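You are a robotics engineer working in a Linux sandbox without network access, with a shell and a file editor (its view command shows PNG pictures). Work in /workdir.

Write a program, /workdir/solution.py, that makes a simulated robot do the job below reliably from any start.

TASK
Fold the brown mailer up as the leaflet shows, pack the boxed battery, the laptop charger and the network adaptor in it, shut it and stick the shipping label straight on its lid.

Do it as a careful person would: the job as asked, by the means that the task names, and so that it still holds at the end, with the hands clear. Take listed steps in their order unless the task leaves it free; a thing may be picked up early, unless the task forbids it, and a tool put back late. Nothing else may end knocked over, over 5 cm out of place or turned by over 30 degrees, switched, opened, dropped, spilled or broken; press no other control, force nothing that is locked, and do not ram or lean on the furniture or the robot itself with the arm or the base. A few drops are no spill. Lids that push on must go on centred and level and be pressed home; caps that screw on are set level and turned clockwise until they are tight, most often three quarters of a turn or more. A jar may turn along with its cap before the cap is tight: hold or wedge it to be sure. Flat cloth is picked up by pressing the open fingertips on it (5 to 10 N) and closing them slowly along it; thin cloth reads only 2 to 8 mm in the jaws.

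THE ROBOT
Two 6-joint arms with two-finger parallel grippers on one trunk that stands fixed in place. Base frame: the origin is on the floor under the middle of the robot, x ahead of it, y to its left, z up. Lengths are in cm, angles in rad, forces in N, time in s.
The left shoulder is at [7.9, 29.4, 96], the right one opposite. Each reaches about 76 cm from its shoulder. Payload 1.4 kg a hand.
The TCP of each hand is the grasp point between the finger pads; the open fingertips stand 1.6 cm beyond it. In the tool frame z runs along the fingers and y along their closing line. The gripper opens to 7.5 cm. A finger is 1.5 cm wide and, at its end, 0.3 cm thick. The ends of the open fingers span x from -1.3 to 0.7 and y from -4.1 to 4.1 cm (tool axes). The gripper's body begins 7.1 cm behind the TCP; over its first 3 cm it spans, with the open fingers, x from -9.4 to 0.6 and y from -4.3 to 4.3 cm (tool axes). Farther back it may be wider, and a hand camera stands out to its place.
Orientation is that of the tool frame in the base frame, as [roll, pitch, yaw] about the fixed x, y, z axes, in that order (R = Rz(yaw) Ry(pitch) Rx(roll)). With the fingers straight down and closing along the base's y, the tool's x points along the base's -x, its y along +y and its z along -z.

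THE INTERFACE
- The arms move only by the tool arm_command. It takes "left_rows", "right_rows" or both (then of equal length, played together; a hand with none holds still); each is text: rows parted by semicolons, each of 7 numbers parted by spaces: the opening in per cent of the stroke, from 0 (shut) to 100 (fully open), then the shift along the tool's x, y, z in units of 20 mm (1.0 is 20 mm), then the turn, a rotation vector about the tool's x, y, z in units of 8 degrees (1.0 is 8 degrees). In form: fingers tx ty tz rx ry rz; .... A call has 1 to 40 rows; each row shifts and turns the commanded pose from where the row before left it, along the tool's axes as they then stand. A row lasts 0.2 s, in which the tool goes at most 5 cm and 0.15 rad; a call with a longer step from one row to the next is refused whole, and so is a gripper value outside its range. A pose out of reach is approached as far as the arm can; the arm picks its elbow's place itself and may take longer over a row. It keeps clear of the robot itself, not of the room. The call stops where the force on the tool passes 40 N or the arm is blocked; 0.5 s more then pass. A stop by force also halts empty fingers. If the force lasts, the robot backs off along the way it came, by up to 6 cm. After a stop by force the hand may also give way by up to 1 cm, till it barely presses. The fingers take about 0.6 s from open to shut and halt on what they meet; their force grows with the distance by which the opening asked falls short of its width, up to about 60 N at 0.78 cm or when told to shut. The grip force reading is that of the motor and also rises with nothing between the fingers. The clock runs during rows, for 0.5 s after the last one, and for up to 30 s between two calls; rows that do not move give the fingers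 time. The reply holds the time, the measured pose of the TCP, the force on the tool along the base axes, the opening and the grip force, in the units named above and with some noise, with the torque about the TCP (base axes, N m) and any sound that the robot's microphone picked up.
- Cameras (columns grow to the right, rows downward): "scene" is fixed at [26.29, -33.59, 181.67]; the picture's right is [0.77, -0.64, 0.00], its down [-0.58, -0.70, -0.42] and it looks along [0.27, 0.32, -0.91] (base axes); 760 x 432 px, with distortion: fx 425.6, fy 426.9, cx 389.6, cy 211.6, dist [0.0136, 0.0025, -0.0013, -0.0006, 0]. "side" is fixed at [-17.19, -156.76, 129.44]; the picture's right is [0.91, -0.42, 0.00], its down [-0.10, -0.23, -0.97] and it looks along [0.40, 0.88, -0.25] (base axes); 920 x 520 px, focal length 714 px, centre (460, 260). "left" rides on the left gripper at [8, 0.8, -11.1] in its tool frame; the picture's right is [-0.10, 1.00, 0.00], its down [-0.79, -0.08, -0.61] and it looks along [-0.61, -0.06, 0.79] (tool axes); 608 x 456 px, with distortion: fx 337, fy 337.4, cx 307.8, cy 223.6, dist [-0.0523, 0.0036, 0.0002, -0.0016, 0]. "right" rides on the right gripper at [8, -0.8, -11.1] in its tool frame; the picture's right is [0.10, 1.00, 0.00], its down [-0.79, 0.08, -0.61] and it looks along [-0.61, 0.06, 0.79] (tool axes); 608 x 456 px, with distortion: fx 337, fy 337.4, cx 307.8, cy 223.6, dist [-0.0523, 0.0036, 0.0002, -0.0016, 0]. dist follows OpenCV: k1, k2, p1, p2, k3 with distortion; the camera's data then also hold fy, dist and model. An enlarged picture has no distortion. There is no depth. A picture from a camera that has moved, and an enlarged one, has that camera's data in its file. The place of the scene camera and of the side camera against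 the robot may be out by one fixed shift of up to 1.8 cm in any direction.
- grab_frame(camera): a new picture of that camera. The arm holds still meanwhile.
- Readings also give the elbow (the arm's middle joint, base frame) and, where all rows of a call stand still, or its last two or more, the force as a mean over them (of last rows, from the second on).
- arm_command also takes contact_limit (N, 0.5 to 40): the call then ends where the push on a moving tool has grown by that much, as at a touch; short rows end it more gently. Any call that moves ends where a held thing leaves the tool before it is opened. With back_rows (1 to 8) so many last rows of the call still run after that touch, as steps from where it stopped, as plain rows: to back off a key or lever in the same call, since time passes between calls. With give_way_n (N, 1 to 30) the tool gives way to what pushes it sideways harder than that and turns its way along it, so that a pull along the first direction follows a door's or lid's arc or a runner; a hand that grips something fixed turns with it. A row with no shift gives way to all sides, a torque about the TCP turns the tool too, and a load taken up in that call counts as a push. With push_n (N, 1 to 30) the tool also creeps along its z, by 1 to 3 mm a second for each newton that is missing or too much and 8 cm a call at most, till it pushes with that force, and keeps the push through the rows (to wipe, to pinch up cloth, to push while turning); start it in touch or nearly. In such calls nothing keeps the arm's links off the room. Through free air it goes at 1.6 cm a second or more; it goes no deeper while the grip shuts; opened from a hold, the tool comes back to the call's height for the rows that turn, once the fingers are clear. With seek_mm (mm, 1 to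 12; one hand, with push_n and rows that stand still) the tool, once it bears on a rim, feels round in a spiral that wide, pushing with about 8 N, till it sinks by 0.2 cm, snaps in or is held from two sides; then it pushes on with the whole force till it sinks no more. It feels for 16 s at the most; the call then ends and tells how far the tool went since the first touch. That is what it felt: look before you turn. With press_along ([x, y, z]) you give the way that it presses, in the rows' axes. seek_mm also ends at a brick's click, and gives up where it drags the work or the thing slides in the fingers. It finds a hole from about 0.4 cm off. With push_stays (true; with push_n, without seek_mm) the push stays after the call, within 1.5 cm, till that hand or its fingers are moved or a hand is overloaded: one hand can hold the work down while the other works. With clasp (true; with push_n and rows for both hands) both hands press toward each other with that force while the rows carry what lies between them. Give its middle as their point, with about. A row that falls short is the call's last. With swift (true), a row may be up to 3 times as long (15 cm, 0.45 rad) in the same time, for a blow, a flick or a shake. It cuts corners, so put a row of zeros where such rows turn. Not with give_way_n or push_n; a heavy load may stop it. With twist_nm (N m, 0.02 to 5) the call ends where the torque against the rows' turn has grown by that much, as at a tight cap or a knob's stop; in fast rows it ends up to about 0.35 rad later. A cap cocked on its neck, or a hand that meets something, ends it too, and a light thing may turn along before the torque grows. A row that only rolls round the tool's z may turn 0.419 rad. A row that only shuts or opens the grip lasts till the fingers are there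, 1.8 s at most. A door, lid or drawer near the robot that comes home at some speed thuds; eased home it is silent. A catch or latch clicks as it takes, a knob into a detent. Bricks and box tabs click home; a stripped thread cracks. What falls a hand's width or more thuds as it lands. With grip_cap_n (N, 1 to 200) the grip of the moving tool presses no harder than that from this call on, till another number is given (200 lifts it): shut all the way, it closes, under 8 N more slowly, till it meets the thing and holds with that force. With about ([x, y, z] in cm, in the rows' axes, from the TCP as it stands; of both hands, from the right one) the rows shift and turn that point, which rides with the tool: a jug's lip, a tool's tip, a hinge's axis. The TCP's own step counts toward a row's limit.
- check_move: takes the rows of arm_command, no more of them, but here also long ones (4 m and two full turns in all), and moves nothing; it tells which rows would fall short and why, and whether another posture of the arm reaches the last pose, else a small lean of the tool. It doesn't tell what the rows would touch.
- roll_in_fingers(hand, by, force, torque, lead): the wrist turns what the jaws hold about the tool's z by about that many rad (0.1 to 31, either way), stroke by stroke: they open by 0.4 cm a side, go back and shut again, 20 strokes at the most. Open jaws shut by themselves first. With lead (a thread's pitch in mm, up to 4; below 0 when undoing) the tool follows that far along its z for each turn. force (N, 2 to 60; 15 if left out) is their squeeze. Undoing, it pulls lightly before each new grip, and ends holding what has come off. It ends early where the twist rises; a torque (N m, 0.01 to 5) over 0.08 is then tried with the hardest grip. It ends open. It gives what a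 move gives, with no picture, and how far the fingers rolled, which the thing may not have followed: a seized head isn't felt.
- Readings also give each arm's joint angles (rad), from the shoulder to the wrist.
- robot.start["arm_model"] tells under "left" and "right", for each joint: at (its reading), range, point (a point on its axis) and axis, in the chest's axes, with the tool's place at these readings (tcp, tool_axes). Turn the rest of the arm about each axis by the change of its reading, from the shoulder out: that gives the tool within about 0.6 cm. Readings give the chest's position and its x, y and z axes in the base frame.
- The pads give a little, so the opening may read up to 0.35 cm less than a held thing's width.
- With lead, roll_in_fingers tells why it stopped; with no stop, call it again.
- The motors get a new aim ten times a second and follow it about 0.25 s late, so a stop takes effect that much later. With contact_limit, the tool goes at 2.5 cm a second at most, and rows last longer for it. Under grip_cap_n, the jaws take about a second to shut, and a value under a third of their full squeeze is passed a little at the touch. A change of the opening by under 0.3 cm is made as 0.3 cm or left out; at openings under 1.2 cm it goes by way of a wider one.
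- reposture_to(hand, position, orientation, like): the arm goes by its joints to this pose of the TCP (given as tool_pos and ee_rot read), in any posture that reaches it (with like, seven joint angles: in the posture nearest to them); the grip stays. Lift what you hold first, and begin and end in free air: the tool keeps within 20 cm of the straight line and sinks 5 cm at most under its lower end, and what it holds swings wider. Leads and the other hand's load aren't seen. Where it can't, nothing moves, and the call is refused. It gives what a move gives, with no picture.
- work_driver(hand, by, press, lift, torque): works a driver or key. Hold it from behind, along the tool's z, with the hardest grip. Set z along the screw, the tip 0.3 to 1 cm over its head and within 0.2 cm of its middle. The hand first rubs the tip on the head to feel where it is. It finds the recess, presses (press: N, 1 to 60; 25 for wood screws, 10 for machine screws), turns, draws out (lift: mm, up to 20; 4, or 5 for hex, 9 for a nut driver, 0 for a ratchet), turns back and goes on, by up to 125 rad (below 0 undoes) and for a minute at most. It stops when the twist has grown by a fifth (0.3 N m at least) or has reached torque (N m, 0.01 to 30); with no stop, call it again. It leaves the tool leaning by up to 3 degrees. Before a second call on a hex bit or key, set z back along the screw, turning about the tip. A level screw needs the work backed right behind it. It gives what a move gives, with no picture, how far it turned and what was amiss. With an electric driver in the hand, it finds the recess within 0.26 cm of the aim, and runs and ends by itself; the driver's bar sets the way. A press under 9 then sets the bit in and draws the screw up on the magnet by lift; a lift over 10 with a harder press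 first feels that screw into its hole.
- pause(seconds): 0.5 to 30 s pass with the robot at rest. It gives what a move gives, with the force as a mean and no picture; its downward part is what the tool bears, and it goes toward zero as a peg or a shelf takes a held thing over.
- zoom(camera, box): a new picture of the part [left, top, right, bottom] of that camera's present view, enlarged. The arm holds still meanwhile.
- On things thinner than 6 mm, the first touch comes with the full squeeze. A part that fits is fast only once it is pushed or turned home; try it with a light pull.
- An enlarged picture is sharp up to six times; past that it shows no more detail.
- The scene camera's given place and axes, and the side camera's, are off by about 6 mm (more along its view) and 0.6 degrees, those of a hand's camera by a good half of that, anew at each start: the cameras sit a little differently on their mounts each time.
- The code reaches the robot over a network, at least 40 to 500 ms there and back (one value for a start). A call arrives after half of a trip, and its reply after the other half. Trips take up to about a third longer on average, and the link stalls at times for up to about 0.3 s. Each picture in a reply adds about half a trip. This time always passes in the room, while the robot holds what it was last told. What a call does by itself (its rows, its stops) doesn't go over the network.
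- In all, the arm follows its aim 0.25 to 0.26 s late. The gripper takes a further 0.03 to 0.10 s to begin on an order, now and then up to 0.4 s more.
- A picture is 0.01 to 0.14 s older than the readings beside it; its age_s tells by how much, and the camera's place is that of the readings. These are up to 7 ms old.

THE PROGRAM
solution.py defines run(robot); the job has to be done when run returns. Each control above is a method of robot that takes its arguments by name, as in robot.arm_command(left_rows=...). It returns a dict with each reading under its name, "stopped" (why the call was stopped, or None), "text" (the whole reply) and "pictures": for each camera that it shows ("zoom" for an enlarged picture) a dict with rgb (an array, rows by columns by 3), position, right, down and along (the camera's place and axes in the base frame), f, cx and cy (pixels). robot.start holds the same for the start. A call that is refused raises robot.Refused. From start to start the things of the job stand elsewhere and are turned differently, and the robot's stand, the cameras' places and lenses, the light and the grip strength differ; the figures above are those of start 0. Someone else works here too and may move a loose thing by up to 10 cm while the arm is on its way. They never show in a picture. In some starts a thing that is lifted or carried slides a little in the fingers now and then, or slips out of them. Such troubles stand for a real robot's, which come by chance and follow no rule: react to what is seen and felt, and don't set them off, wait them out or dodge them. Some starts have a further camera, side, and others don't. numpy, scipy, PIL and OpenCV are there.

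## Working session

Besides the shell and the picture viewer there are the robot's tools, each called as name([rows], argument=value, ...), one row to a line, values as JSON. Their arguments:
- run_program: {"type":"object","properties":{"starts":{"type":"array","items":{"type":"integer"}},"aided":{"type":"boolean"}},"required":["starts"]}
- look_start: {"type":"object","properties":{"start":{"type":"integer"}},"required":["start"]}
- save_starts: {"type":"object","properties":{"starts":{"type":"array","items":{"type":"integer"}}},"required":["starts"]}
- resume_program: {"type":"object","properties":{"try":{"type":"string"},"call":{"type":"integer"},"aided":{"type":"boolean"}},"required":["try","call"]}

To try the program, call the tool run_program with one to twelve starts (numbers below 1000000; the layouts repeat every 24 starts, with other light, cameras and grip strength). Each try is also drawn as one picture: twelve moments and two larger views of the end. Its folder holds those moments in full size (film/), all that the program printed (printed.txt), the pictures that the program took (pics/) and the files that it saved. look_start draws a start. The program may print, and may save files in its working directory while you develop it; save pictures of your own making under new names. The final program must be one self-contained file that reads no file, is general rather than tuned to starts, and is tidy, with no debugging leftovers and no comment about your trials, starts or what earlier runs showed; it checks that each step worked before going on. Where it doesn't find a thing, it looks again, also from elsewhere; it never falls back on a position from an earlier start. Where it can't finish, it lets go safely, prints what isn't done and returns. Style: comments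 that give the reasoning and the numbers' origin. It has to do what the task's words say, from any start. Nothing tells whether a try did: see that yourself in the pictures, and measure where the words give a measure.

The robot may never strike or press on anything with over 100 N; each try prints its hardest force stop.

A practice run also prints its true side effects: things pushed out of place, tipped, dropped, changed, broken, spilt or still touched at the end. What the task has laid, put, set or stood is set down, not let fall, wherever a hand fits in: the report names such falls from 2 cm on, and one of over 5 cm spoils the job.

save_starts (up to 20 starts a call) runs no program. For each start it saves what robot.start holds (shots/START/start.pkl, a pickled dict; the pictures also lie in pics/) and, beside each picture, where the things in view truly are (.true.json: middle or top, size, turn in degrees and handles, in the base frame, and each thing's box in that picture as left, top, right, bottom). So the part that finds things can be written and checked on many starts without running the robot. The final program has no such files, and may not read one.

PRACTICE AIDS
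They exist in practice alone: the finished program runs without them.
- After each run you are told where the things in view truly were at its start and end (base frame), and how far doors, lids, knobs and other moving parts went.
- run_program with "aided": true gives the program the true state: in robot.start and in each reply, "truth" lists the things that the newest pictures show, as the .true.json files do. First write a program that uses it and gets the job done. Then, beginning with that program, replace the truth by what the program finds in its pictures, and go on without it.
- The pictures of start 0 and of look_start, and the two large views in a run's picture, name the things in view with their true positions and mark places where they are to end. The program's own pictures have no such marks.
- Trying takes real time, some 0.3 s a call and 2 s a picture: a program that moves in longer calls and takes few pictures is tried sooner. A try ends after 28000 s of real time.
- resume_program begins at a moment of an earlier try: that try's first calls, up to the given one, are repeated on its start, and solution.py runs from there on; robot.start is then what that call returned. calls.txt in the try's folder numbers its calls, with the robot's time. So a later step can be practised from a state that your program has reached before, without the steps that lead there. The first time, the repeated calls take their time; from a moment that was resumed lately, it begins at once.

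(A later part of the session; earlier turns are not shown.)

run_program(starts=[8,2,9,10,12,13,14,15,16,17,18,19], aided=true)

```text
start 8: the program ran to its end; ended at 509 s after 250 calls; force stops 1, the hardest at 40 N; side effects: none; picture: runs/135_start8/film.png
truly, at the start (base frame, cm): brown mailer middle [31.4, 4.0, 74.1], turned -106.0 degrees; boxed battery middle [50.7, 36.2, 74.8], turned 78.0 degrees; brown mailer inside top [31.8, 3.9, 74.3], turned -106.0 degrees; laptop charger middle [37.3, 41.3, 75.1], turned -82.0 degrees; network adaptor middle [28.9, -42.4, 74.8], turned -94.0 degrees; shipping label middle [52.6, -27.8, 81.5], turned -69.0 degrees; brown mailer left outer wall middle [35.2, 17.5, 74.1], turned to -0.0 degrees (shut 90.0, open 0.0); brown mailer left wall top middle [36.3, 21.3, 74.1], turned to 0.0 degrees (shut 90.0, open 0.0); brown mailer left inner wall middle [37.3, 25.0, 74.1], turned to 0.0 degrees (shut 90.0, open 0.0); brown mailer left front ear middle [26.6, 18.0, 74.1], turned to -0.0 degrees (shut 90.0, open 0.0); brown mailer left back ear middle [42.8, 13.4, 74.1], turned to 0.0 degrees (shut 90.0, open 0.0); brown mailer front wall middle [23.2, 6.3, 74.1], turned to -0.0 degrees (shut 90.0, open 0.0); brown mailer left lid wing middle [50.8, 10.8, 74.1], turned to 0.0 degrees (shut 90.0, open 0.0); brown mailer back wall middle [39.6, 1.7, 74.1], turned to -0.0 degrees (shut 90.0, open 0.0); brown mailer lid middle [47.7, -0.6, 74.1], turned to -0.0 degrees (shut 90.0, open 0.0); brown mailer right front ear middle [20.0, -5.4, 74.1], turned to -0.0 degrees (shut 90.0, open 0.0)
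truly, at the end (base frame, cm): brown mailer middle [41.4, 0.8, 74.2], turned -80.0 degrees; boxed battery middle [50.7, 36.2, 74.8], turned 78.0 degrees; brown mailer inside top [41.7, 0.9, 74.3], turned -80.0 degrees; laptop charger middle [37.8, 46.3, 75.1], turned 0.0 degrees; network adaptor middle [28.9, -42.4, 74.8], turned -94.0 degrees; shipping label middle [52.6, -27.8, 81.5], turned -69.0 degrees; brown mailer left inner wall middle [37.7, 22.4, 74.2], turned to -0.0 degrees (shut 90.0, open 0.0); brown mailer left wall top middle [38.3, 18.5, 74.2], turned to -0.0 degrees (shut 90.0, open 0.0); brown mailer right inner wall middle [45.0, -20.8, 74.2], turned to 0.0 degrees (shut 90.0, open 0.0); brown mailer right front ear middle [35.1, -12.6, 74.2], turned to -0.0 degrees (shut 90.0, open 0.0); brown mailer left outer wall middle [39.0, 14.6, 74.2], turned to 0.0 degrees (shut 90.0, open 0.0); brown mailer right wall top middle [44.4, -16.9, 74.2], turned to 0.0 degrees (shut 90.0, open 0.0); brown mailer left front ear middle [31.0, 11.4, 74.2], turned to 0.0 degrees (shut 90.0, open 0.0); brown mailer right outer wall middle [43.7, -13.0, 74.2], turned to -0.0 degrees (shut 90.0, open 0.0); label feeder middle [56.8, -26.2, 77.7], turned -69.0 degrees; brown mailer left back ear middle [47.6, 14.2, 74.2], turned to 0.1 degrees (shut 90.0, open 0.0)
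truly, parts that move: brown mailer left outer wall turns from 90 (shut) to 0 (open) degrees: -0 at the start, -0 to 1.6 on the way, 0 at the end; brown mailer left wall top turns from 90 (shut) to 0 (open) degrees: 0 at the start, -0.1 to 0 on the way, -0 at the end; brown mailer left inner wall turns from 90 (shut) to 0 (open) degrees: 0 at the start, 0 to 0 on the way, -0 at the end; brown mailer left front ear turns from 90 (shut) to 0 (open) degrees: -0 at the start, -0 to -0 on the way, 0 at the end; brown mailer left back ear turns from 90 (shut) to 0 (open) degrees: 0 at the start, 0 to 0.1 on the way, 0.1 at the end; brown mailer front wall turns from 90 (shut) to 0 (open) degrees: -0 at the start, -0.5 to 4.6 on the way, 0.4 at the end; brown mailer left lid wing turns from 90 (shut) to 0 (open) degrees: 0 at the start, 0 to 0.2 on the way, 0.2 at the end; brown mailer back wall turns from 90 (shut) to 0 (open) degrees: -0 at the start, -0.5 to 8.2 on the way, -0.1 at the end

start 2: the program ran to its end; ended at 1112 s after 406 calls; force stops 0; side effects: none; picture: runs/135_start2/film.png
truly, at the start (base frame, cm): brown mailer middle [40.6, 6.5, 74.1], turned -86.0 degrees; boxed battery middle [58.7, 35.0, 74.8], turned -123.0 degrees; brown mailer inside top [41.0, 6.5, 74.3], turned -86.0 degrees; laptop charger middle [39.9, 42.4, 75.1], turned -35.0 degrees; network adaptor middle [54.7, -20.4, 74.8], turned 161.0 degrees; shipping label middle [64.8, -32.1, 81.5], turned -76.0 degrees; brown mailer left inner wall middle [39.2, 28.3, 74.1], turned to 0.0 degrees (shut 90.0, open 0.0); brown mailer right inner wall middle [42.0, -15.3, 74.1], turned to 0.0 degrees (shut 90.0, open 0.0); brown mailer left wall top middle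 [39.4, 24.4, 74.1], turned to 0.0 degrees (shut 90.0, open 0.0); brown mailer left front ear middle [31.4, 18.1, 74.1], turned to -0.0 degrees (shut 90.0, open 0.0); brown mailer right wall top middle [41.8, -11.5, 74.1], turned to 0.0 degrees (shut 90.0, open 0.0); brown mailer left outer wall middle [39.7, 20.5, 74.1], turned to -0.0 degrees (shut 90.0, open 0.0); brown mailer right front ear middle [33.0, -6.2, 74.1], turned to -0.0 degrees (shut 90.0, open 0.0); brown mailer right outer wall middle [41.5, -7.5, 74.1], turned to -0.0 degrees (shut 90.0, open 0.0)
truly, at the end (base frame, cm): brown mailer middle [35.9, 7.3, 74.5], turned -96.0 degrees; boxed battery middle [58.7, 35.0, 74.8], turned -123.0 degrees; brown mailer inside top [36.3, 7.3, 74.6], turned -96.0 degrees; laptop charger middle [39.7, 47.8, 75.1], turned 0.0 degrees; network adaptor middle [54.7, -20.4, 74.8], turned 161.0 degrees; shipping label middle [64.8, -32.1, 81.5], turned -76.0 degrees; brown mailer left inner wall middle [38.1, 29.1, 74.6], turned to 0.0 degrees (shut 90.0, open 0.0); brown mailer left wall top middle [37.7, 25.2, 74.6], turned to 0.0 degrees (shut 90.0, open 0.0); brown mailer left front ear middle [28.8, 20.3, 75.0], turned to 0.0 degrees (shut 90.0, open 0.0); brown mailer left outer wall middle [37.3, 21.3, 74.5], turned to 0.7 degrees (shut 90.0, open 0.0); brown mailer right inner wall middle [33.8, -14.4, 74.6], turned to 0.0 degrees (shut 90.0, open 0.0); brown mailer right wall top middle [34.1, -10.6, 74.6], turned to 0.0 degrees (shut 90.0, open 0.0); brown mailer left back ear middle [45.5, 18.6, 74.2], turned to 0.1 degrees (shut 90.0, open 0.0); brown mailer front wall middle [27.5, 8.2, 75.0], turned to -0.1 degrees (shut 90.0, open 0.0); brown mailer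 right outer wall middle [34.5, -6.6, 74.5], turned to 0.6 degrees (shut 90.0, open 0.0); brown mailer right front ear middle [26.4, -3.9, 75.0], turned to 0.0 degrees (shut 90.0, open 0.0)
truly, parts that move: brown mailer left inner wall turns from 90 (shut) to 0 (open) degrees: 0 at the start, 0 to 0 on the way, 0 at the end; brown mailer right inner wall turns from 90 (shut) to 0 (open) degrees: 0 at the start, 0 to 0 on the way, 0 at the end; brown mailer left wall top turns from 90 (shut) to 0 (open) degrees: 0 at the start, 0 to 0 on the way, 0 at the end; brown mailer left front ear turns from 90 (shut) to 0 (open) degrees: -0 at the start, -0 to -0 on the way, 0 at the end; brown mailer right wall top turns from 90 (shut) to 0 (open) degrees: 0 at the start, 0 to 0 on the way, 0 at the end; brown mailer left outer wall turns from 90 (shut) to 0 (open) degrees: -0 at the start, -0 to 1.7 on the way, 0.7 at the end; brown mailer right front ear turns from 90 (shut) to 0 (open) degrees: -0 at the start, -0 to -0 on the way, 0 at the end; brown mailer right outer wall turns from 90 (shut) to 0 (open) degrees: -0 at the start, -0 to 1.4 on the way, 0.6 at the end

start 9: the program ran to its end; ended at 547 s after 270 calls; force stops 0; side effects: none; picture: runs/135_start9/film.png
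truly, at the start (base frame, cm): brown mailer middle [45.6, 6.7, 74.1], turned -110.0 degrees; boxed battery middle [54.6, 42.4, 74.8], turned 57.0 degrees; brown mailer inside top [46.0, 6.6, 74.3], turned -110.0 degrees; laptop charger middle [35.0, 46.7, 75.1], turned -83.0 degrees; network adaptor middle [49.6, -25.3, 74.8], turned 17.0 degrees; shipping label middle [53.8, -37.0, 81.5], turned -91.0 degrees; brown mailer front wall middle [37.6, 9.6, 74.1], turned to -0.0 degrees (shut 90.0, open 0.0); brown mailer left front ear middle [41.9, 21.0, 74.1], turned to -0.0 degrees (shut 90.0, open 0.0); brown mailer right front ear middle [33.6, -1.8, 74.1], turned to -0.0 degrees (shut 90.0, open 0.0); brown mailer left outer wall middle [50.4, 19.9, 74.1], turned to -0.0 degrees (shut 90.0, open 0.0); brown mailer left wall top middle [51.8, 23.6, 74.1], turned to 0.0 degrees (shut 90.0, open 0.0); brown mailer right outer wall middle [40.8, -6.5, 74.1], turned to -0.0 degrees (shut 90.0, open 0.0); label feeder middle [58.3, -37.1, 77.7], turned -91.0 degrees; brown mailer left inner wall middle [53.1, 27.3, 74.1], turned to 0.0 degrees (shut 90.0, open 0.0); brown mailer back wall middle [53.7, 3.8, 74.1], turned to -0.0 degrees (shut 90.0, open 0.0); brown mailer right inner wall middle [38.2, -13.9, 74.1], turned to 0.0 degrees (shut 90.0, open 0.0)
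truly, at the end (base frame, cm): brown mailer middle [41.6, 1.5, 74.2], turned -89.0 degrees; boxed battery middle [54.6, 42.4, 74.8], turned 57.0 degrees; brown mailer inside top [42.0, 1.5, 74.3], turned -89.0 degrees; laptop charger middle [35.0, 46.7, 75.1], turned -83.0 degrees; network adaptor middle [40.8, -37.8, 74.8], turned 0.0 degrees; shipping label middle [53.8, -37.0, 81.5], turned -91.0 degrees; brown mailer left inner wall middle [41.1, 23.3, 74.2], turned to 0.0 degrees (shut 90.0, open 0.0); brown mailer left wall top middle [41.2, 19.5, 74.2], turned to -0.0 degrees (shut 90.0, open 0.0); brown mailer right inner wall middle [42.2, -20.4, 74.2], turned to 0.0 degrees (shut 90.0, open 0.0); brown mailer left front ear middle [33.0, 13.4, 74.2], turned to 0.0 degrees (shut 90.0, open 0.0); brown mailer right wall top middle [42.1, -16.5, 74.2], turned to 0.0 degrees (shut 90.0, open 0.0); brown mailer left outer wall middle [41.3, 15.5, 74.2], turned to -0.0 degrees (shut 90.0, open 0.0); brown mailer right front ear middle [33.5, -10.9, 74.2], turned to 0.1 degrees (shut 90.0, open 0.0); brown mailer right outer wall middle [42.0, -12.5, 74.2], turned to -0.0 degrees (shut 90.0, open 0.0); label feeder middle [58.3, -37.1, 77.7], turned -91.0 degrees; brown mailer left back ear middle [49.7, 13.8, 74.2], turned to 0.1 degrees (shut 90.0, open 0.0)
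truly, parts that move: brown mailer front wall turns from 90 (shut) to 0 (open) degrees: -0 at the start, -0.4 to 8.2 on the way, 0.5 at the end; brown mailer left front ear turns from 90 (shut) to 0 (open) degrees: -0 at the start, -0 to -0 on the way, 0 at the end; brown mailer right front ear turns from 90 (shut) to 0 (open) degrees: -0 at the start, -0 to 0.1 on the way, 0.1 at the end; brown mailer left outer wall turns from 90 (shut) to 0 (open) degrees: -0 at the start, -0 to 2.1 on the way, -0 at the end; brown mailer left wall top turns from 90 (shut) to 0 (open) degrees: 0 at the start, 0 to 0 on the way, -0 at the end; brown mailer right outer wall turns from 90 (shut) to 0 (open) degrees: -0 at the start, -0 to 1.8 on the way, -0 at the end; brown mailer left inner wall turns from 90 (shut) to 0 (open) degrees: 0 at the start, 0 to 0 on the way, 0 at the end; brown mailer back wall turns from 90 (shut) to 0 (open) degrees: -0 at the start, -0 to 16.4 on the way, 0 at the end

start 10: the program ran to its end; ended at 496 s after 203 calls; force stops 0; side effects: none; picture: runs/135_start10/film.png
truly, at the start (base frame, cm): brown mailer middle [38.1, -4.1, 74.1], turned -88.0 degrees; boxed battery middle [35.9, 37.7, 74.8], turned -99.0 degrees; brown mailer inside top [38.5, -4.1, 74.3], turned -88.0 degrees; laptop charger middle [62.1, 20.1, 75.1], turned -177.0 degrees; network adaptor middle [30.4, -34.3, 74.8], turned -54.0 degrees; shipping label middle [62.1, -24.1, 81.5], turned -93.0 degrees; brown mailer left front ear middle [29.2, 7.7, 74.1], turned to -0.0 degrees (shut 90.0, open 0.0); brown mailer left outer wall middle [37.5, 9.9, 74.1], turned to -0.0 degrees (shut 90.0, open 0.0); brown mailer left wall top middle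 [37.4, 13.9, 74.1], turned to 0.0 degrees (shut 90.0, open 0.0); brown mailer left inner wall middle [37.2, 17.8, 74.1], turned to 0.0 degrees (shut 90.0, open 0.0); brown mailer front wall middle [29.6, -4.4, 74.1], turned to -0.0 degrees (shut 90.0, open 0.0); brown mailer left back ear middle [46.0, 8.4, 74.1], turned to 0.0 degrees (shut 90.0, open 0.0); brown mailer right front ear middle [30.2, -16.6, 74.1], turned to -0.0 degrees (shut 90.0, open 0.0); brown mailer right outer wall middle [38.7, -18.1, 74.1], turned to -0.0 degrees (shut 90.0, open 0.0); brown mailer right wall top middle [38.9, -22.1, 74.1], turned to 0.0 degrees (shut 90.0, open 0.0); brown mailer back wall middle [46.7, -3.7, 74.1], turned to -0.0 degrees (shut 90.0, open 0.0)
truly, at the end (base frame, cm): brown mailer middle [41.1, -0.6, 74.2], turned -79.0 degrees; boxed battery middle [35.9, 37.7, 74.8], turned -99.0 degrees; brown mailer inside top [41.5, -0.5, 74.3], turned -79.0 degrees; laptop charger middle [48.7, 39.9, 75.1], turned -180.0 degrees; network adaptor middle [30.4, -34.3, 74.8], turned -54.0 degrees; shipping label middle [62.1, -24.1, 81.5], turned -93.0 degrees; brown mailer left inner wall middle [37.1, 20.9, 74.2], turned to -0.0 degrees (shut 90.0, open 0.0); brown mailer left wall top middle [37.8, 17.1, 74.2], turned to -0.1 degrees (shut 90.0, open 0.0); brown mailer right inner wall middle [45.2, -22.1, 74.2], turned to -0.1 degrees (shut 90.0, open 0.0); brown mailer right front ear middle [35.1, -14.1, 74.2], turned to -0.0 degrees (shut 90.0, open 0.0); brown mailer right wall top middle [44.4, -18.3, 74.2], turned to -0.1 degrees (shut 90.0, open 0.0); brown mailer left outer wall middle [38.6, 13.2, 74.2], turned to 0.1 degrees (shut 90.0, open 0.0); brown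 mailer left front ear middle [30.6, 9.8, 74.2], turned to 0.0 degrees (shut 90.0, open 0.0); brown mailer right outer wall middle [43.7, -14.4, 74.2], turned to 0.1 degrees (shut 90.0, open 0.0); brown mailer left back ear middle [47.2, 12.9, 74.2], turned to 0.0 degrees (shut 90.0, open 0.0); brown mailer front wall middle [32.8, -2.2, 74.2], turned to 0.3 degrees (shut 90.0, open 0.0)
truly, parts that move: brown mailer left front ear turns from 90 (shut) to 0 (open) degrees: -0 at the start, -0 to -0 on the way, 0 at the end; brown mailer left outer wall turns from 90 (shut) to 0 (open) degrees: -0 at the start, -0 to 1.5 on the way, 0.1 at the end; brown mailer left wall top turns from 90 (shut) to 0 (open) degrees: 0 at the start, -0.1 to 0 on the way, -0.1 at the end; brown mailer left inner wall turns from 90 (shut) to 0 (open) degrees: 0 at the start, 0 to 0 on the way, -0 at the end; brown mailer front wall turns from 90 (shut) to 0 (open) degrees: -0 at the start, -0.6 to 7.9 on the way, 0.3 at the end; brown mailer left back ear turns from 90 (shut) to 0 (open) degrees: 0 at the start, 0 to 0 on the way, 0 at the end; brown mailer right front ear turns from 90 (shut) to 0 (open) degrees: -0 at the start, -0 to -0 on the way, -0 at the end; brown mailer right outer wall turns from 90 (shut) to 0 (open) degrees: -0 at the start, -0 to 1.9 on the way, 0.1 at the end

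start 12: the program ran to its end; ended at 833 s after 372 calls; force stops 0; side effects: none; picture: runs/135_start12/film.png
truly, at the start (base frame, cm): brown mailer middle [52.2, 8.5, 74.1], turned 109.0 degrees; boxed battery middle [66.7, 27.1, 74.8], turned -3.0 degrees; brown mailer inside top [51.8, 8.4, 74.3], turned 109.0 degrees; laptop charger middle [49.6, 35.5, 75.1], turned 153.0 degrees; network adaptor middle [38.6, -50.2, 74.8], turned 136.0 degrees; shipping label middle [66.3, -35.6, 81.5], turned -115.0 degrees; brown mailer right lid wing middle [32.4, 14.2, 74.1], turned to 0.0 degrees (shut 90.0, open 0.0); brown mailer right back ear middle [40.3, 17.2, 74.1], turned to 0.0 degrees (shut 90.0, open 0.0); brown mailer right outer wall middle [47.6, 21.7, 74.1], turned to -0.0 degrees (shut 90.0, open 0.0); brown mailer right wall top middle [46.3, 25.5, 74.1], turned to 0.0 degrees (shut 90.0, open 0.0); brown mailer right inner wall middle [45.0, 29.2, 74.1], turned to 0.0 degrees (shut 90.0, open 0.0); brown mailer lid middle [36.2, 2.9, 74.1], turned to -0.0 degrees (shut 90.0, open 0.0); brown mailer back wall middle [44.1, 5.7, 74.1], turned to -0.0 degrees (shut 90.0, open 0.0); brown mailer tuck flap middle [28.7, 0.3, 74.1], turned to -0.0 degrees (shut 90.0, open 0.0); brown mailer right front ear middle [56.1, 22.8, 74.1], turned to -0.0 degrees (shut 90.0, open 0.0); brown mailer front wall middle [60.3, 11.4, 74.1], turned to -0.0 degrees (shut 90.0, open 0.0)
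truly, at the end (base frame, cm): brown mailer middle [51.7, -0.2, 75.4], turned -85.0 degrees; boxed battery middle [57.1, 46.0, 74.8], turned 0.0 degrees; brown mailer inside top [52.2, -0.2, 75.4], turned -85.0 degrees; laptop charger middle [38.5, 43.8, 75.1], turned 179.0 degrees; network adaptor middle [38.6, -50.2, 74.8], turned 136.0 degrees; shipping label middle [66.3, -35.6, 81.5], turned -115.0 degrees; brown mailer left inner wall middle [49.9, 21.6, 75.5], turned to 1.1 degrees (shut 90.0, open 0.0); brown mailer left front ear middle [44.3, 11.4, 79.6], turned to -1.2 degrees (shut 90.0, open 0.0); brown mailer right front ear middle [46.4, -12.9, 79.6], turned to 0.0 degrees (shut 90.0, open 0.0); brown mailer left wall top middle [50.2, 17.7, 75.4], turned to 1.0 degrees (shut 90.0, open 0.0); brown mailer right inner wall middle [53.6, -22.0, 75.3], turned to -0.2 degrees (shut 90.0, open 0.0); brown mailer right wall top middle [53.3, -18.1, 75.4], turned to -0.3 degrees (shut 90.0, open 0.0); brown mailer left outer wall middle [50.6, 13.7, 75.4], turned to 0.2 degrees (shut 90.0, open 0.0); brown mailer right outer wall middle [52.9, -14.2, 75.4], turned to 0.1 degrees (shut 90.0, open 0.0); brown mailer front wall middle [45.3, -0.8, 79.8], turned to 48.8 degrees (shut 90.0, open 0.0)
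truly, parts that move: brown mailer right lid wing turns from 90 (shut) to 0 (open) degrees: 0 at the start, -0.1 to 0.1 on the way, -0.1 at the end; brown mailer right back ear turns from 90 (shut) to 0 (open) degrees: 0 at the start, 0 to 0.1 on the way, -0 at the end; brown mailer right outer wall turns from 90 (shut) to 0 (open) degrees: -0 at the start, -0 to 2.1 on the way, 0.1 at the end; brown mailer right wall top turns from 90 (shut) to 0 (open) degrees: 0 at the start, -0.3 to 0 on the way, -0.3 at the end; brown mailer right inner wall turns from 90 (shut) to 0 (open) degrees: 0 at the start, -0.2 to 0 on the way, -0.2 at the end; brown mailer lid turns from 90 (shut) to 0 (open) degrees: -0 at the start, -2.1 to 8.1 on the way, -1.2 at the end; brown mailer back wall turns from 90 (shut) to 0 (open) degrees: -0 at the start, -0 to 64.8 on the way, 20.2 at the end; brown mailer tuck flap turns from 90 (shut) to 0 (open) degrees: -0 at the start, -0 to 0.7 on the way, 0.6 at the end

start 13: the program ran to its end; ended at 2949 s after 1298 calls; force stops 0; side effects: none; picture: runs/135_start13/film.png
truly, at the start (base frame, cm): brown mailer middle [37.6, -9.6, 74.1], turned -78.0 degrees; boxed battery middle [50.1, 28.2, 74.8], turned 94.0 degrees; brown mailer inside top [37.9, -9.5, 74.3], turned -78.0 degrees; laptop charger middle [40.4, 39.9, 75.1], turned -1.0 degrees; network adaptor middle [54.9, -28.8, 74.8], turned 130.0 degrees; shipping label middle [54.6, -45.1, 81.5], turned -94.0 degrees; brown mailer left wall top middle [33.9, 8.0, 74.1], turned to 0.0 degrees (shut 90.0, open 0.0); brown mailer left inner wall middle [33.1, 11.8, 74.1], turned to 0.0 degrees (shut 90.0, open 0.0); brown mailer left outer wall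 middle [34.7, 4.1, 74.1], turned to -0.0 degrees (shut 90.0, open 0.0); brown mailer left front ear middle [26.8, 0.5, 74.1], turned to -0.0 degrees (shut 90.0, open 0.0); brown mailer left back ear middle [43.3, 4.0, 74.1], turned to 0.0 degrees (shut 90.0, open 0.0); brown mailer left lid wing middle [51.6, 5.4, 74.1], turned to 0.0 degrees (shut 90.0, open 0.0); brown mailer front wall middle [29.2, -11.4, 74.1], turned to -0.0 degrees (shut 90.0, open 0.0); brown mailer back wall middle [45.9, -7.9, 74.1], turned to -0.0 degrees (shut 90.0, open 0.0); brown mailer lid middle [54.1, -6.1, 74.1], turned to -0.0 degrees (shut 90.0, open 0.0); brown mailer right inner wall middle [42.0, -31.0, 74.1], turned to 0.0 degrees (shut 90.0, open 0.0)
truly, at the end (base frame, cm): brown mailer middle [36.8, 0.1, 74.1], turned -89.0 degrees; boxed battery middle [36.7, 0.3, 75.1], turned -90.0 degrees; brown mailer inside top [37.2, 0.1, 74.3], turned -89.0 degrees; laptop charger middle [36.6, 2.7, 77.1], turned -89.0 degrees; network adaptor middle [36.5, -5.7, 76.8], turned -179.0 degrees; shipping label middle [36.6, -1.1, 81.4], turned -88.0 degrees; brown mailer left wall top middle [36.5, 10.1, 81.5], turned to 79.1 degrees (shut 90.0, open 0.0); brown mailer right wall top middle [37.0, -9.9, 81.5], turned to 89.7 degrees (shut 90.0, open 0.0); brown mailer left front ear middle [33.7, 10.1, 77.7], turned to 89.4 degrees (shut 90.0, open 0.0); brown mailer right front ear middle [34.2, -10.0, 77.7], turned to 89.4 degrees (shut 90.0, open 0.0); brown mailer left outer wall middle [36.5, 10.5, 77.8], turned to 89.7 degrees (shut 90.0, open 0.0); brown mailer right outer wall middle [37.0, -10.2, 77.8], turned to 89.6 degrees (shut 90.0, open 0.0); brown mailer left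 inner wall middle [36.5, 9.8, 78.0], turned to 100.3 degrees (shut 90.0, open 0.0); brown mailer left lid wing middle [36.8, 9.4, 78.6], turned to 89.2 degrees (shut 90.0, open 0.0); brown mailer right inner wall middle [37.0, -9.5, 77.9], turned to 89.7 degrees (shut 90.0, open 0.0); brown mailer right lid wing middle [37.3, -9.1, 78.6], turned to 89.2 degrees (shut 90.0, open 0.0)
truly, parts that move: brown mailer left wall top turns from 90 (shut) to 0 (open) degrees: 0 at the start, -7.6 to 81.5 on the way, 79.1 at the end; brown mailer left inner wall turns from 90 (shut) to 0 (open) degrees: 0 at the start, -0.1 to 115.6 on the way, 100.3 at the end; brown mailer left outer wall turns from 90 (shut) to 0 (open) degrees: -0 at the start, -1.6 to 90.4 on the way, 89.7 at the end; brown mailer left front ear turns from 90 (shut) to 0 (open) degrees: -0 at the start, -12.6 to 162.1 on the way, 89.4 at the end; brown mailer left back ear turns from 90 (shut) to 0 (open) degrees: 0 at the start, -7.3 to 138.1 on the way, 89.4 at the end; brown mailer left lid wing turns from 90 (shut) to 0 (open) degrees: 0 at the start, -0.7 to 127.3 on the way, 89.2 at the end; brown mailer front wall turns from 90 (shut) to 0 (open) degrees: -0 at the start, -0.6 to 142.5 on the way, 89.3 at the end; brown mailer back wall turns from 90 (shut) to 0 (open) degrees: -0 at the start, -0 to 139.8 on the way, 91 at the end

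start 14: the program ran to its end; ended at 1011 s after 457 calls; force stops 1, the hardest at 40 N; side effects: none; picture: runs/135_start14/film.png
truly, at the start (base frame, cm): brown mailer middle [47.6, 2.0, 74.1], turned -120.0 degrees; boxed battery middle [52.0, 40.3, 74.8], turned 109.0 degrees; brown mailer inside top [47.9, 1.8, 74.3], turned -120.0 degrees; laptop charger middle [31.2, 43.1, 75.1], turned 69.0 degrees; network adaptor middle [36.7, -32.8, 74.8], turned -91.0 degrees; shipping label middle [56.2, -30.5, 81.5], turned -108.0 degrees; brown mailer right front ear middle [34.3, -4.4, 74.1], turned to -0.0 degrees (shut 90.0, open 0.0); brown mailer right wall top middle [38.7, -13.7, 74.1], turned to 0.0 degrees (shut 90.0, open 0.0); brown mailer right outer wall middle [40.7, -10.2, 74.1], turned to -0.0 degrees (shut 90.0, open 0.0); brown mailer right inner wall middle [36.8, -17.0, 74.1], turned to 0.0 degrees (shut 90.0, open 0.0); brown mailer left front ear middle [46.3, 16.7, 74.1], turned to -0.0 degrees (shut 90.0, open 0.0); brown mailer front wall middle [40.2, 6.2, 74.1], turned to -0.0 degrees (shut 90.0, open 0.0); brown mailer right back ear middle [48.9, -12.7, 74.1], turned to 0.0 degrees (shut 90.0, open 0.0); brown mailer left outer wall middle [54.5, 14.1, 74.1], turned to -0.0 degrees (shut 90.0, open 0.0); brown mailer left wall top middle [56.5, 17.6, 74.1], turned to 0.0 degrees (shut 90.0, open 0.0); brown mailer left inner wall middle [58.4, 21.0, 74.1], turned to 0.0 degrees (shut 90.0, open 0.0)
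truly, at the end (base frame, cm): brown mailer middle [39.4, 3.2, 74.1], turned -91.0 degrees; boxed battery middle [49.6, 45.6, 74.8], turned 180.0 degrees; brown mailer inside top [39.8, 3.2, 74.3], turned -91.0 degrees; laptop charger middle [31.2, 43.1, 75.1], turned 69.0 degrees; network adaptor middle [34.2, -39.7, 74.8], turned -45.0 degrees; shipping label middle [56.2, -30.5, 81.5], turned -108.0 degrees; brown mailer left inner wall middle [39.6, 25.1, 74.2], turned to 0.0 degrees (shut 90.0, open 0.0); brown mailer left wall top middle [39.6, 21.2, 74.2], turned to -0.0 degrees (shut 90.0, open 0.0); brown mailer left front ear middle [35.1, 13.2, 78.2], turned to 90.6 degrees (shut 90.0, open 0.0); brown mailer left lid wing middle [47.1, 15.0, 85.8], turned to 0.7 degrees (shut 90.0, open 0.0); brown mailer right inner wall middle [39.2, -18.7, 74.3], turned to 1.0 degrees (shut 90.0, open 0.0); brown mailer left outer wall middle [39.5, 17.2, 74.2], turned to 0.3 degrees (shut 90.0, open 0.0); brown mailer left back ear middle [43.1, 13.4, 78.0], turned to 83.4 degrees (shut 90.0, open 0.0); brown mailer right wall top middle [39.2, -14.8, 74.2], turned to 1.1 degrees (shut 90.0, open 0.0); brown mailer right lid wing middle [46.9, -8.7, 85.8], turned to 0.5 degrees (shut 90.0, open 0.0); brown mailer right front ear middle [35.0, -6.9, 78.2], turned to 85.8 degrees (shut 90.0, open 0.0)
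truly, parts that move: brown mailer right front ear turns from 90 (shut) to 0 (open) degrees: -0 at the start, -11.4 to 149.8 on the way, 85.8 at the end; brown mailer right wall top turns from 90 (shut) to 0 (open) degrees: 0 at the start, -0.5 to 1.2 on the way, 1.1 at the end; brown mailer right outer wall turns from 90 (shut) to 0 (open) degrees: -0 at the start, -0.1 to 2.8 on the way, 0.1 at the end; brown mailer right inner wall turns from 90 (shut) to 0 (open) degrees: 0 at the start, -0.1 to 1 on the way, 1 at the end; brown mailer left front ear turns from 90 (shut) to 0 (open) degrees: -0 at the start, -11.4 to 157.9 on the way, 90.6 at the end; brown mailer front wall turns from 90 (shut) to 0 (open) degrees: -0 at the start, -0.3 to 142 on the way, 66 at the end; brown mailer right back ear turns from 90 (shut) to 0 (open) degrees: 0 at the start, -32.1 to 150.6 on the way, 85.6 at the end; brown mailer left outer wall turns from 90 (shut) to 0 (open) degrees: -0 at the start, -0 to 2.2 on the way, 0.3 at the end

start 15: the program ran to its end; ended at 437 s after 178 calls; force stops 1, the hardest at 45 N; side effects: none; picture: runs/135_start15/film.png
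truly, at the start (base frame, cm): brown mailer middle [50.8, 15.6, 74.1], turned 54.0 degrees; boxed battery middle [54.6, 46.0, 74.8], turned 23.0 degrees; brown mailer inside top [50.4, 15.9, 74.3], turned 54.0 degrees; laptop charger middle [36.5, 45.6, 75.1], turned -72.0 degrees; network adaptor middle [31.9, -27.8, 74.8], turned 62.0 degrees; shipping label middle [45.5, -30.5, 81.5], turned -97.0 degrees; brown mailer lid middle [37.0, 25.5, 74.1], turned to -0.0 degrees (shut 90.0, open 0.0); brown mailer left lid wing middle [30.2, 15.7, 74.1], turned to 0.0 degrees (shut 90.0, open 0.0); brown mailer tuck flap middle [30.4, 30.1, 74.1], turned to -0.0 degrees (shut 90.0, open 0.0); brown mailer back wall middle [43.8, 20.6, 74.1], turned to -0.0 degrees (shut 90.0, open 0.0); brown mailer left back ear middle [36.9, 10.6, 74.1], turned to 0.0 degrees (shut 90.0, open 0.0); brown mailer left inner wall middle [38.0, -2.2, 74.1], turned to 0.0 degrees (shut 90.0, open 0.0); brown mailer left wall top middle [40.3, 1.0, 74.1], turned to 0.0 degrees (shut 90.0, open 0.0); brown mailer right lid wing middle [44.0, 35.1, 74.1], turned to 0.0 degrees (shut 90.0, open 0.0); brown mailer left outer wall middle [42.6, 4.2, 74.1], turned to -0.0 degrees (shut 90.0, open 0.0); brown mailer right back ear middle [51.0, 30.4, 74.1], turned to 0.0 degrees (shut 90.0, open 0.0)
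truly, at the end (base frame, cm): brown mailer middle [42.4, -2.1, 74.2], turned -19.0 degrees; boxed battery middle [47.3, 51.4, 74.8], turned 134.0 degrees; brown mailer inside top [42.5, -1.8, 74.3], turned -19.0 degrees; laptop charger middle [36.5, 45.6, 75.1], turned -72.0 degrees; network adaptor middle [31.9, -27.8, 74.8], turned 62.0 degrees; shipping label middle [45.5, -30.5, 81.5], turned -97.0 degrees; label feeder middle [50.0, -31.0, 77.7], turned -97.0 degrees; brown mailer left lid wing middle [36.5, 17.6, 74.2], turned to 0.0 degrees (shut 90.0, open 0.0); brown mailer left back ear middle [33.6, 9.7, 74.2], turned to 0.0 degrees (shut 90.0, open 0.0); brown mailer tuck flap middle [50.4, 21.5, 74.2], turned to 0.0 degrees (shut 90.0, open 0.0); brown mailer front wall middle [39.6, -10.2, 74.2], turned to 0.0 degrees (shut 90.0, open 0.0); brown mailer left front ear middle [28.2, -6.2, 74.2], turned to 0.0 degrees (shut 90.0, open 0.0); brown mailer lid middle [47.8, 13.9, 74.2], turned to 0.0 degrees (shut 90.0, open 0.0); brown mailer left inner wall middle [21.7, 4.9, 74.1], turned to 0.0 degrees (shut 90.0, open 0.0); brown mailer left wall top middle [25.3, 3.6, 74.2], turned to -0.0 degrees (shut 90.0, open 0.0); brown mailer right front ear middle [51.2, -14.0, 74.2], turned to 0.0 degrees (shut 90.0, open 0.0)
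truly, parts that move: brown mailer lid turns from 90 (shut) to 0 (open) degrees: -0 at the start, -0 to -0 on the way, 0 at the end; brown mailer left lid wing turns from 90 (shut) to 0 (open) degrees: 0 at the start, 0 to 0 on the way, 0 at the end; brown mailer tuck flap turns from 90 (shut) to 0 (open) degrees: -0 at the start, -0 to -0 on the way, 0 at the end; brown mailer back wall turns from 90 (shut) to 0 (open) degrees: -0 at the start, -0 to -0 on the way, -0 at the end; brown mailer left back ear turns from 90 (shut) to 0 (open) degrees: 0 at the start, 0 to 0 on the way, 0 at the end; brown mailer left inner wall turns from 90 (shut) to 0 (open) degrees: 0 at the start, 0 to 0 on the way, 0 at the end; brown mailer left wall top turns from 90 (shut) to 0 (open) degrees: 0 at the start, 0 to 0 on the way, -0 at the end; brown mailer right lid wing turns from 90 (shut) to 0 (open) degrees: 0 at the start, 0 to 0 on the way, 0 at the end

start 16: the program ran to its end; ended at 609 s after 301 calls; force stops 0; side effects: none; picture: runs/135_start16/film.png
truly, at the start (base frame, cm): brown mailer middle [39.0, -3.7, 74.1], turned -78.0 degrees; boxed battery middle [58.6, 26.4, 74.8], turned 80.0 degrees; brown mailer inside top [39.4, -3.6, 74.3], turned -78.0 degrees; laptop charger middle [44.9, 33.5, 75.1], turned 121.0 degrees; network adaptor middle [53.8, -23.3, 74.8], turned -92.0 degrees; shipping label middle [43.2, -46.2, 81.5], turned -65.0 degrees; brown mailer left front ear middle [28.3, 6.5, 74.1], turned to -0.0 degrees (shut 90.0, open 0.0); brown mailer left outer wall middle [36.2, 10.0, 74.1], turned to -0.0 degrees (shut 90.0, open 0.0); brown mailer left wall top middle [35.3, 13.9, 74.1], turned to 0.0 degrees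 (shut 90.0, open 0.0); brown mailer left inner wall middle [34.5, 17.7, 74.1], turned to 0.0 degrees (shut 90.0, open 0.0); brown mailer left back ear middle [44.8, 9.9, 74.1], turned to 0.0 degrees (shut 90.0, open 0.0); brown mailer front wall middle [30.7, -5.4, 74.1], turned to -0.0 degrees (shut 90.0, open 0.0); brown mailer right front ear middle [33.3, -17.3, 74.1], turned to -0.0 degrees (shut 90.0, open 0.0); brown mailer back wall middle [47.4, -1.9, 74.1], turned to -0.0 degrees (shut 90.0, open 0.0); brown mailer right outer wall middle [41.9, -17.4, 74.1], turned to -0.0 degrees (shut 90.0, open 0.0); brown mailer left lid wing middle [53.1, 11.4, 74.1], turned to 0.0 degrees (shut 90.0, open 0.0)
truly, at the end (base frame, cm): brown mailer middle [41.4, -2.5, 74.2], turned -90.0 degrees; boxed battery middle [58.6, 26.4, 74.8], turned 80.0 degrees; brown mailer inside top [41.8, -2.5, 74.3], turned -90.0 degrees; laptop charger middle [40.6, 39.9, 75.1], turned -135.0 degrees; network adaptor middle [30.9, -42.0, 74.8], turned -89.0 degrees; shipping label middle [43.2, -46.2, 81.5], turned -65.0 degrees; brown mailer right inner wall middle [41.3, -24.3, 74.2], turned to 0.0 degrees (shut 90.0, open 0.0); label feeder middle [47.3, -44.3, 77.7], turned -65.0 degrees; brown mailer right wall top middle [41.3, -20.4, 74.2], turned to -0.0 degrees (shut 90.0, open 0.0); brown mailer right front ear middle [32.9, -14.6, 74.2], turned to 0.0 degrees (shut 90.0, open 0.0); brown mailer left inner wall middle [41.5, 19.4, 74.2], turned to 0.0 degrees (shut 90.0, open 0.0); brown mailer right outer wall middle [41.3, -16.5, 74.2], turned to 0.0 degrees (shut 90.0, open 0.0); brown mailer left wall top middle [41.5, 15.5, 74.2], turned to -0.0 degrees (shut 90.0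, open 0.0); brown mailer left front ear middle [33.0, 9.7, 74.2], turned to 0.0 degrees (shut 90.0, open 0.0); brown mailer left outer wall middle [41.4, 11.5, 74.2], turned to 0.0 degrees (shut 90.0, open 0.0); brown mailer right back ear middle [49.7, -14.7, 74.2], turned to 0.0 degrees (shut 90.0, open 0.0)
truly, parts that move: brown mailer left front ear turns from 90 (shut) to 0 (open) degrees: -0 at the start, -0 to -0 on the way, 0 at the end; brown mailer left outer wall turns from 90 (shut) to 0 (open) degrees: -0 at the start, -0 to 2.5 on the way, 0 at the end; brown mailer left wall top turns from 90 (shut) to 0 (open) degrees: 0 at the start, -0.1 to 0 on the way, -0 at the end; brown mailer left inner wall turns from 90 (shut) to 0 (open) degrees: 0 at the start, 0 to 0 on the way, 0 at the end; brown mailer left back ear turns from 90 (shut) to 0 (open) degrees: 0 at the start, 0 to 0.1 on the way, 0.1 at the end; brown mailer front wall turns from 90 (shut) to 0 (open) degrees: -0 at the start, -0.7 to 10.4 on the way, 0.4 at the end; brown mailer right front ear turns from 90 (shut) to 0 (open) degrees: -0 at the start, -0 to 0.1 on the way, 0 at the end; brown mailer back wall turns from 90 (shut) to 0 (open) degrees: -0 at the start, -0 to 14.9 on the way, 0.2 at the end

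start 17: the program ran to its end; ended at 464 s after 255 calls; force stops 0; side effects: none; picture: runs/135_start17/film.png
truly, at the start (base frame, cm): brown mailer middle [46.3, 11.0, 74.1], turned -131.0 degrees; boxed battery middle [56.3, 42.3, 74.8], turned -80.0 degrees; brown mailer inside top [46.6, 10.7, 74.3], turned -131.0 degrees; laptop charger middle [40.1, 38.3, 75.1], turned 157.0 degrees; network adaptor middle [35.0, -16.1, 74.8], turned -124.0 degrees; shipping label middle [44.6, -29.2, 81.5], turned -65.0 degrees; brown mailer right inner wall middle [32.0, -5.5, 74.1], turned to 0.0 degrees (shut 90.0, open 0.0); brown mailer right wall top middle [34.5, -2.6, 74.1], turned to 0.0 degrees (shut 90.0, open 0.0); brown mailer right outer wall middle [37.1, 0.4, 74.1], turned to -0.0 degrees (shut 90.0, open 0.0); brown mailer right front ear middle [32.0, 7.3, 74.1], turned to -0.0 degrees (shut 90.0, open 0.0); brown mailer right back ear middle [44.7, -3.7, 74.1], turned to 0.0 degrees (shut 90.0, open 0.0); brown mailer right lid wing middle [51.2, -9.0, 74.1], turned to 0.0 degrees (shut 90.0, open 0.0); brown mailer front wall middle [39.9, 16.6, 74.1], turned to -0.0 degrees (shut 90.0, open 0.0); brown mailer back wall middle [52.8, 5.4, 74.1], turned to -0.0 degrees (shut 90.0, open 0.0); label feeder middle [48.6, -27.3, 77.7], turned -65.0 degrees; brown mailer lid middle [59.1, -0.2, 74.1], turned to -0.0 degrees (shut 90.0, open 0.0)
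truly, at the end (base frame, cm): brown mailer middle [40.3, 6.9, 74.2], turned -101.0 degrees; boxed battery middle [40.0, 58.1, 74.8], turned 0.0 degrees; brown mailer inside top [40.7, 6.9, 74.3], turned -101.0 degrees; laptop charger middle [39.1, 46.7, 75.1], turned -135.0 degrees; network adaptor middle [32.9, -32.9, 74.8], turned -89.0 degrees; shipping label middle [44.6, -29.2, 81.5], turned -65.0 degrees; brown mailer left front ear middle [34.4, 20.5, 74.2], turned to 0.0 degrees (shut 90.0, open 0.0); brown mailer right inner wall middle [36.0, -14.5, 74.2], turned to 0.0 degrees (shut 90.0, open 0.0); brown mailer left wall top middle [43.8, 24.6, 74.2], turned to 0.0 degrees (shut 90.0, open 0.0); brown mailer left outer wall middle [43.0, 20.7, 74.2], turned to -0.0 degrees (shut 90.0, open 0.0); brown mailer right wall top middle [36.7, -10.7, 74.2], turned to 0.0 degrees (shut 90.0, open 0.0); label feeder middle [48.6, -27.3, 77.7], turned -65.0 degrees; brown mailer left inner wall middle [44.6, 28.4, 74.2], turned to 0.0 degrees (shut 90.0, open 0.0); brown mailer front wall middle [31.9, 8.6, 74.2], turned to -0.0 degrees (shut 90.0, open 0.0); brown mailer right outer wall middle [37.5, -6.8, 74.2], turned to 0.0 degrees (shut 90.0, open 0.0); brown mailer right front ear middle [29.7, -3.3, 74.2], turned to 0.0 degrees (shut 90.0, open 0.0)
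truly, parts that move: brown mailer right inner wall turns from 90 (shut) to 0 (open) degrees: 0 at the start, 0 to 0 on the way, 0 at the end; brown mailer right wall top turns from 90 (shut) to 0 (open) degrees: 0 at the start, 0 to 0 on the way, 0 at the end; brown mailer right outer wall turns from 90 (shut) to 0 (open) degrees: -0 at the start, -0 to -0 on the way, 0 at the end; brown mailer right front ear turns from 90 (shut) to 0 (open) degrees: -0 at the start, -0 to -0 on the way, 0 at the end; brown mailer right back ear turns from 90 (shut) to 0 (open) degrees: 0 at the start, 0 to 0.1 on the way, 0.1 at the end; brown mailer right lid wing turns from 90 (shut) to 0 (open) degrees: 0 at the start, 0 to 0 on the way, -0 at the end; brown mailer front wall turns from 90 (shut) to 0 (open) degrees: -0 at the start, -0 to -0 on the way, -0 at the end; brown mailer back wall turns from 90 (shut) to 0 (open) degrees: -0 at the start, -0 to -0 on the way, -0 at the end

start 18: the program ran to its end; ended at 1082 s after 520 calls; force stops 0; side effects: none; picture: runs/135_start18/film.png
truly, at the start (base frame, cm): brown mailer middle [46.4, -21.0, 74.1], turned -16.0 degrees; boxed battery middle [40.9, 26.0, 74.8], turned -12.0 degrees; brown mailer inside top [46.6, -20.6, 74.3], turned -16.0 degrees; laptop charger middle [30.1, 11.0, 75.1], turned 158.0 degrees; network adaptor middle [27.8, -36.9, 74.8], turned 95.0 degrees; shipping label middle [35.1, -38.5, 81.5], turned -115.0 degrees; brown mailer left lid wing middle [39.6, -1.6, 74.1], turned to 0.0 degrees (shut 90.0, open 0.0); brown mailer left back ear middle [37.0, -9.6, 74.1], turned to 0.0 degrees (shut 90.0, open 0.0); brown mailer left inner wall middle [25.4, -15.0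, 74.1], turned to 0.0 degrees (shut 90.0, open 0.0); brown mailer left wall top middle [29.1, -16.1, 74.1], turned to 0.0 degrees (shut 90.0, open 0.0); brown mailer left front ear middle [32.5, -25.7, 74.1], turned to -0.0 degrees (shut 90.0, open 0.0); label feeder middle [39.2, -40.4, 77.7], turned -115.0 degrees; brown mailer left outer wall middle [33.0, -17.2, 74.1], turned to -0.0 degrees (shut 90.0, open 0.0); brown mailer front wall middle [44.1, -29.2, 74.1], turned to -0.0 degrees (shut 90.0, open 0.0); brown mailer lid middle [51.0, -4.6, 74.1], turned to -0.0 degrees (shut 90.0, open 0.0); brown mailer tuck flap middle [53.2, 3.1, 74.1], turned to -0.0 degrees (shut 90.0, open 0.0)
truly, at the end (base frame, cm): brown mailer middle [42.2, -0.8, 74.1], turned -93.0 degrees; boxed battery middle [39.6, 43.7, 74.8], turned 0.0 degrees; brown mailer inside top [42.6, -0.8, 74.3], turned -93.0 degrees; laptop charger middle [25.3, 17.3, 75.1], turned 90.0 degrees; network adaptor middle [27.8, -36.9, 74.8], turned 95.0 degrees; shipping label middle [35.1, -38.5, 81.5], turned -115.0 degrees; label feeder middle [39.2, -40.4, 77.7], turned -115.0 degrees; brown mailer right inner wall middle [41.1, -22.6, 74.2], turned to -0.0 degrees (shut 90.0, open 0.0); brown mailer left inner wall middle [43.2, 21.1, 74.2], turned to 0.4 degrees (shut 90.0, open 0.0); brown mailer right wall top middle [41.3, -18.7, 74.2], turned to 0.1 degrees (shut 90.0, open 0.0); brown mailer left wall top middle [43.0, 17.2, 74.2], turned to -0.4 degrees (shut 90.0, open 0.0); brown mailer right lid wing middle [48.4, -13.0, 85.9], turned to 0.5 degrees (shut 90.0, open 0.0); brown mailer right front ear middle [38.4, -10.9, 77.9], turned to 82.0 degrees (shut 90.0, open 0.0); brown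 mailer right outer wall middle [41.5, -14.7, 74.2], turned to 0.2 degrees (shut 90.0, open 0.0); brown mailer left front ear middle [39.4, 9.4, 77.9], turned to 90.6 degrees (shut 90.0, open 0.0); brown mailer left lid wing middle [49.6, 10.7, 85.9], turned to 0.2 degrees (shut 90.0, open 0.0)
truly, parts that move: brown mailer left lid wing turns from 90 (shut) to 0 (open) degrees: 0 at the start, 0 to 1.1 on the way, 0.2 at the end; brown mailer left back ear turns from 90 (shut) to 0 (open) degrees: 0 at the start, -27.1 to 150.4 on the way, 85.8 at the end; brown mailer left inner wall turns from 90 (shut) to 0 (open) degrees: 0 at the start, -0.1 to 0.5 on the way, 0.4 at the end; brown mailer left wall top turns from 90 (shut) to 0 (open) degrees: 0 at the start, -0.5 to 0 on the way, -0.4 at the end; brown mailer left front ear turns from 90 (shut) to 0 (open) degrees: -0 at the start, -8.8 to 157.7 on the way, 90.6 at the end; brown mailer left outer wall turns from 90 (shut) to 0 (open) degrees: -0 at the start, -0.1 to 2.9 on the way, 0.1 at the end; brown mailer front wall turns from 90 (shut) to 0 (open) degrees: -0 at the start, -0.7 to 140.8 on the way, 82.1 at the end; brown mailer lid turns from 90 (shut) to 0 (open) degrees: -0 at the start, -0.2 to 8 on the way, 1 at the end

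start 19: the program ran to its end; ended at 572 s after 280 calls; force stops 0; side effects: none; picture: runs/135_start19/film.png
truly, at the start (base frame, cm): brown mailer middle [49.2, 0.9, 74.1], turned 122.0 degrees; boxed battery middle [58.3, 30.8, 74.8], turned -99.0 degrees; brown mailer inside top [48.9, 0.6, 74.3], turned 122.0 degrees; laptop charger middle [48.2, 28.4, 75.1], turned 51.0 degrees; network adaptor middle [44.7, -29.5, 74.8], turned 129.0 degrees; shipping label middle [59.6, -40.6, 81.5], turned -73.0 degrees; brown mailer right inner wall middle [37.5, 19.3, 74.1], turned to 0.0 degrees (shut 90.0, open 0.0); brown mailer right wall top middle [39.6, 16.0, 74.1], turned to 0.0 degrees (shut 90.0, open 0.0); brown mailer left lid wing middle [41.3, -18.2, 74.1], turned to 0.0 degrees (shut 90.0, open 0.0); brown mailer right outer wall middle [41.7, 12.7, 74.1], turned to -0.0 degrees (shut 90.0, open 0.0); brown mailer tuck flap middle [28.1, -12.5, 74.1], turned to -0.0 degrees (shut 90.0, open 0.0); brown mailer right front ear middle [49.8, 15.6, 74.1], turned to -0.0 degrees (shut 90.0, open 0.0); label feeder middle [63.9, -39.3, 77.7], turned -73.0 degrees
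truly, at the end (base frame, cm): brown mailer middle [39.6, -2.6, 74.2], turned -94.0 degrees; boxed battery middle [58.3, 30.8, 74.8], turned -99.0 degrees; brown mailer inside top [40.0, -2.7, 74.3], turned -94.0 degrees; laptop charger middle [46.4, 41.4, 75.1], turned 0.0 degrees; network adaptor middle [44.5, -42.5, 74.8], turned 134.0 degrees; shipping label middle [59.6, -40.6, 81.5], turned -73.0 degrees; brown mailer right inner wall middle [37.9, -24.5, 74.2], turned to 0.0 degrees (shut 90.0, open 0.0); brown mailer right wall top middle [38.2, -20.6, 74.2], turned to -0.0 degrees (shut 90.0, open 0.0); brown mailer left inner wall middle [41.3, 19.2, 74.2], turned to -0.0 degrees (shut 90.0, open 0.0); brown mailer right front ear middle [30.3, -14.1, 74.2], turned to 0.0 degrees (shut 90.0, open 0.0); brown mailer right outer wall middle [38.5, -16.6, 74.2], turned to 0.0 degrees (shut 90.0, open 0.0); brown mailer left wall top middle [41.0, 15.3, 74.2], turned to 0.0 degrees (shut 90.0, open 0.0); brown mailer left front ear middle [32.2, 10.1, 74.2], turned to 0.0 degrees (shut 90.0, open 0.0); brown mailer left outer wall middle [40.7, 11.3, 74.2], turned to -0.0 degrees (shut 90.0, open 0.0); brown mailer right back ear middle [47.0, -15.4, 74.2], turned to 0.1 degrees (shut 90.0, open 0.0); brown mailer left back ear middle [48.9, 8.8, 74.2], turned to 0.1 degrees (shut 90.0, open 0.0)
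truly, parts that move: brown mailer right inner wall turns from 90 (shut) to 0 (open) degrees: 0 at the start, 0 to 0 on the way, 0 at the end; brown mailer right wall top turns from 90 (shut) to 0 (open) degrees: 0 at the start, -0.1 to 0 on the way, -0 at the end; brown mailer left lid wing turns from 90 (shut) to 0 (open) degrees: 0 at the start, 0 to 0.1 on the way, 0.1 at the end; brown mailer right outer wall turns from 90 (shut) to 0 (open) degrees: -0 at the start, -0 to 1.3 on the way, 0 at the end; brown mailer tuck flap turns from 90 (shut) to 0 (open) degrees: -0 at the start, -0 to -0 on the way, 0 at the end; brown mailer right front ear turns from 90 (shut) to 0 (open) degrees: -0 at the start, -0 to 0.1 on the way, 0 at the end; brown mailer lid turns from 90 (shut) to 0 (open) degrees: -0 at the start, -0 to 0.2 on the way, 0.1 at the end; brown mailer left back ear turns from 90 (shut) to 0 (open) degrees: 0 at the start, 0 to 0.2 on the way, 0.1 at the end
```

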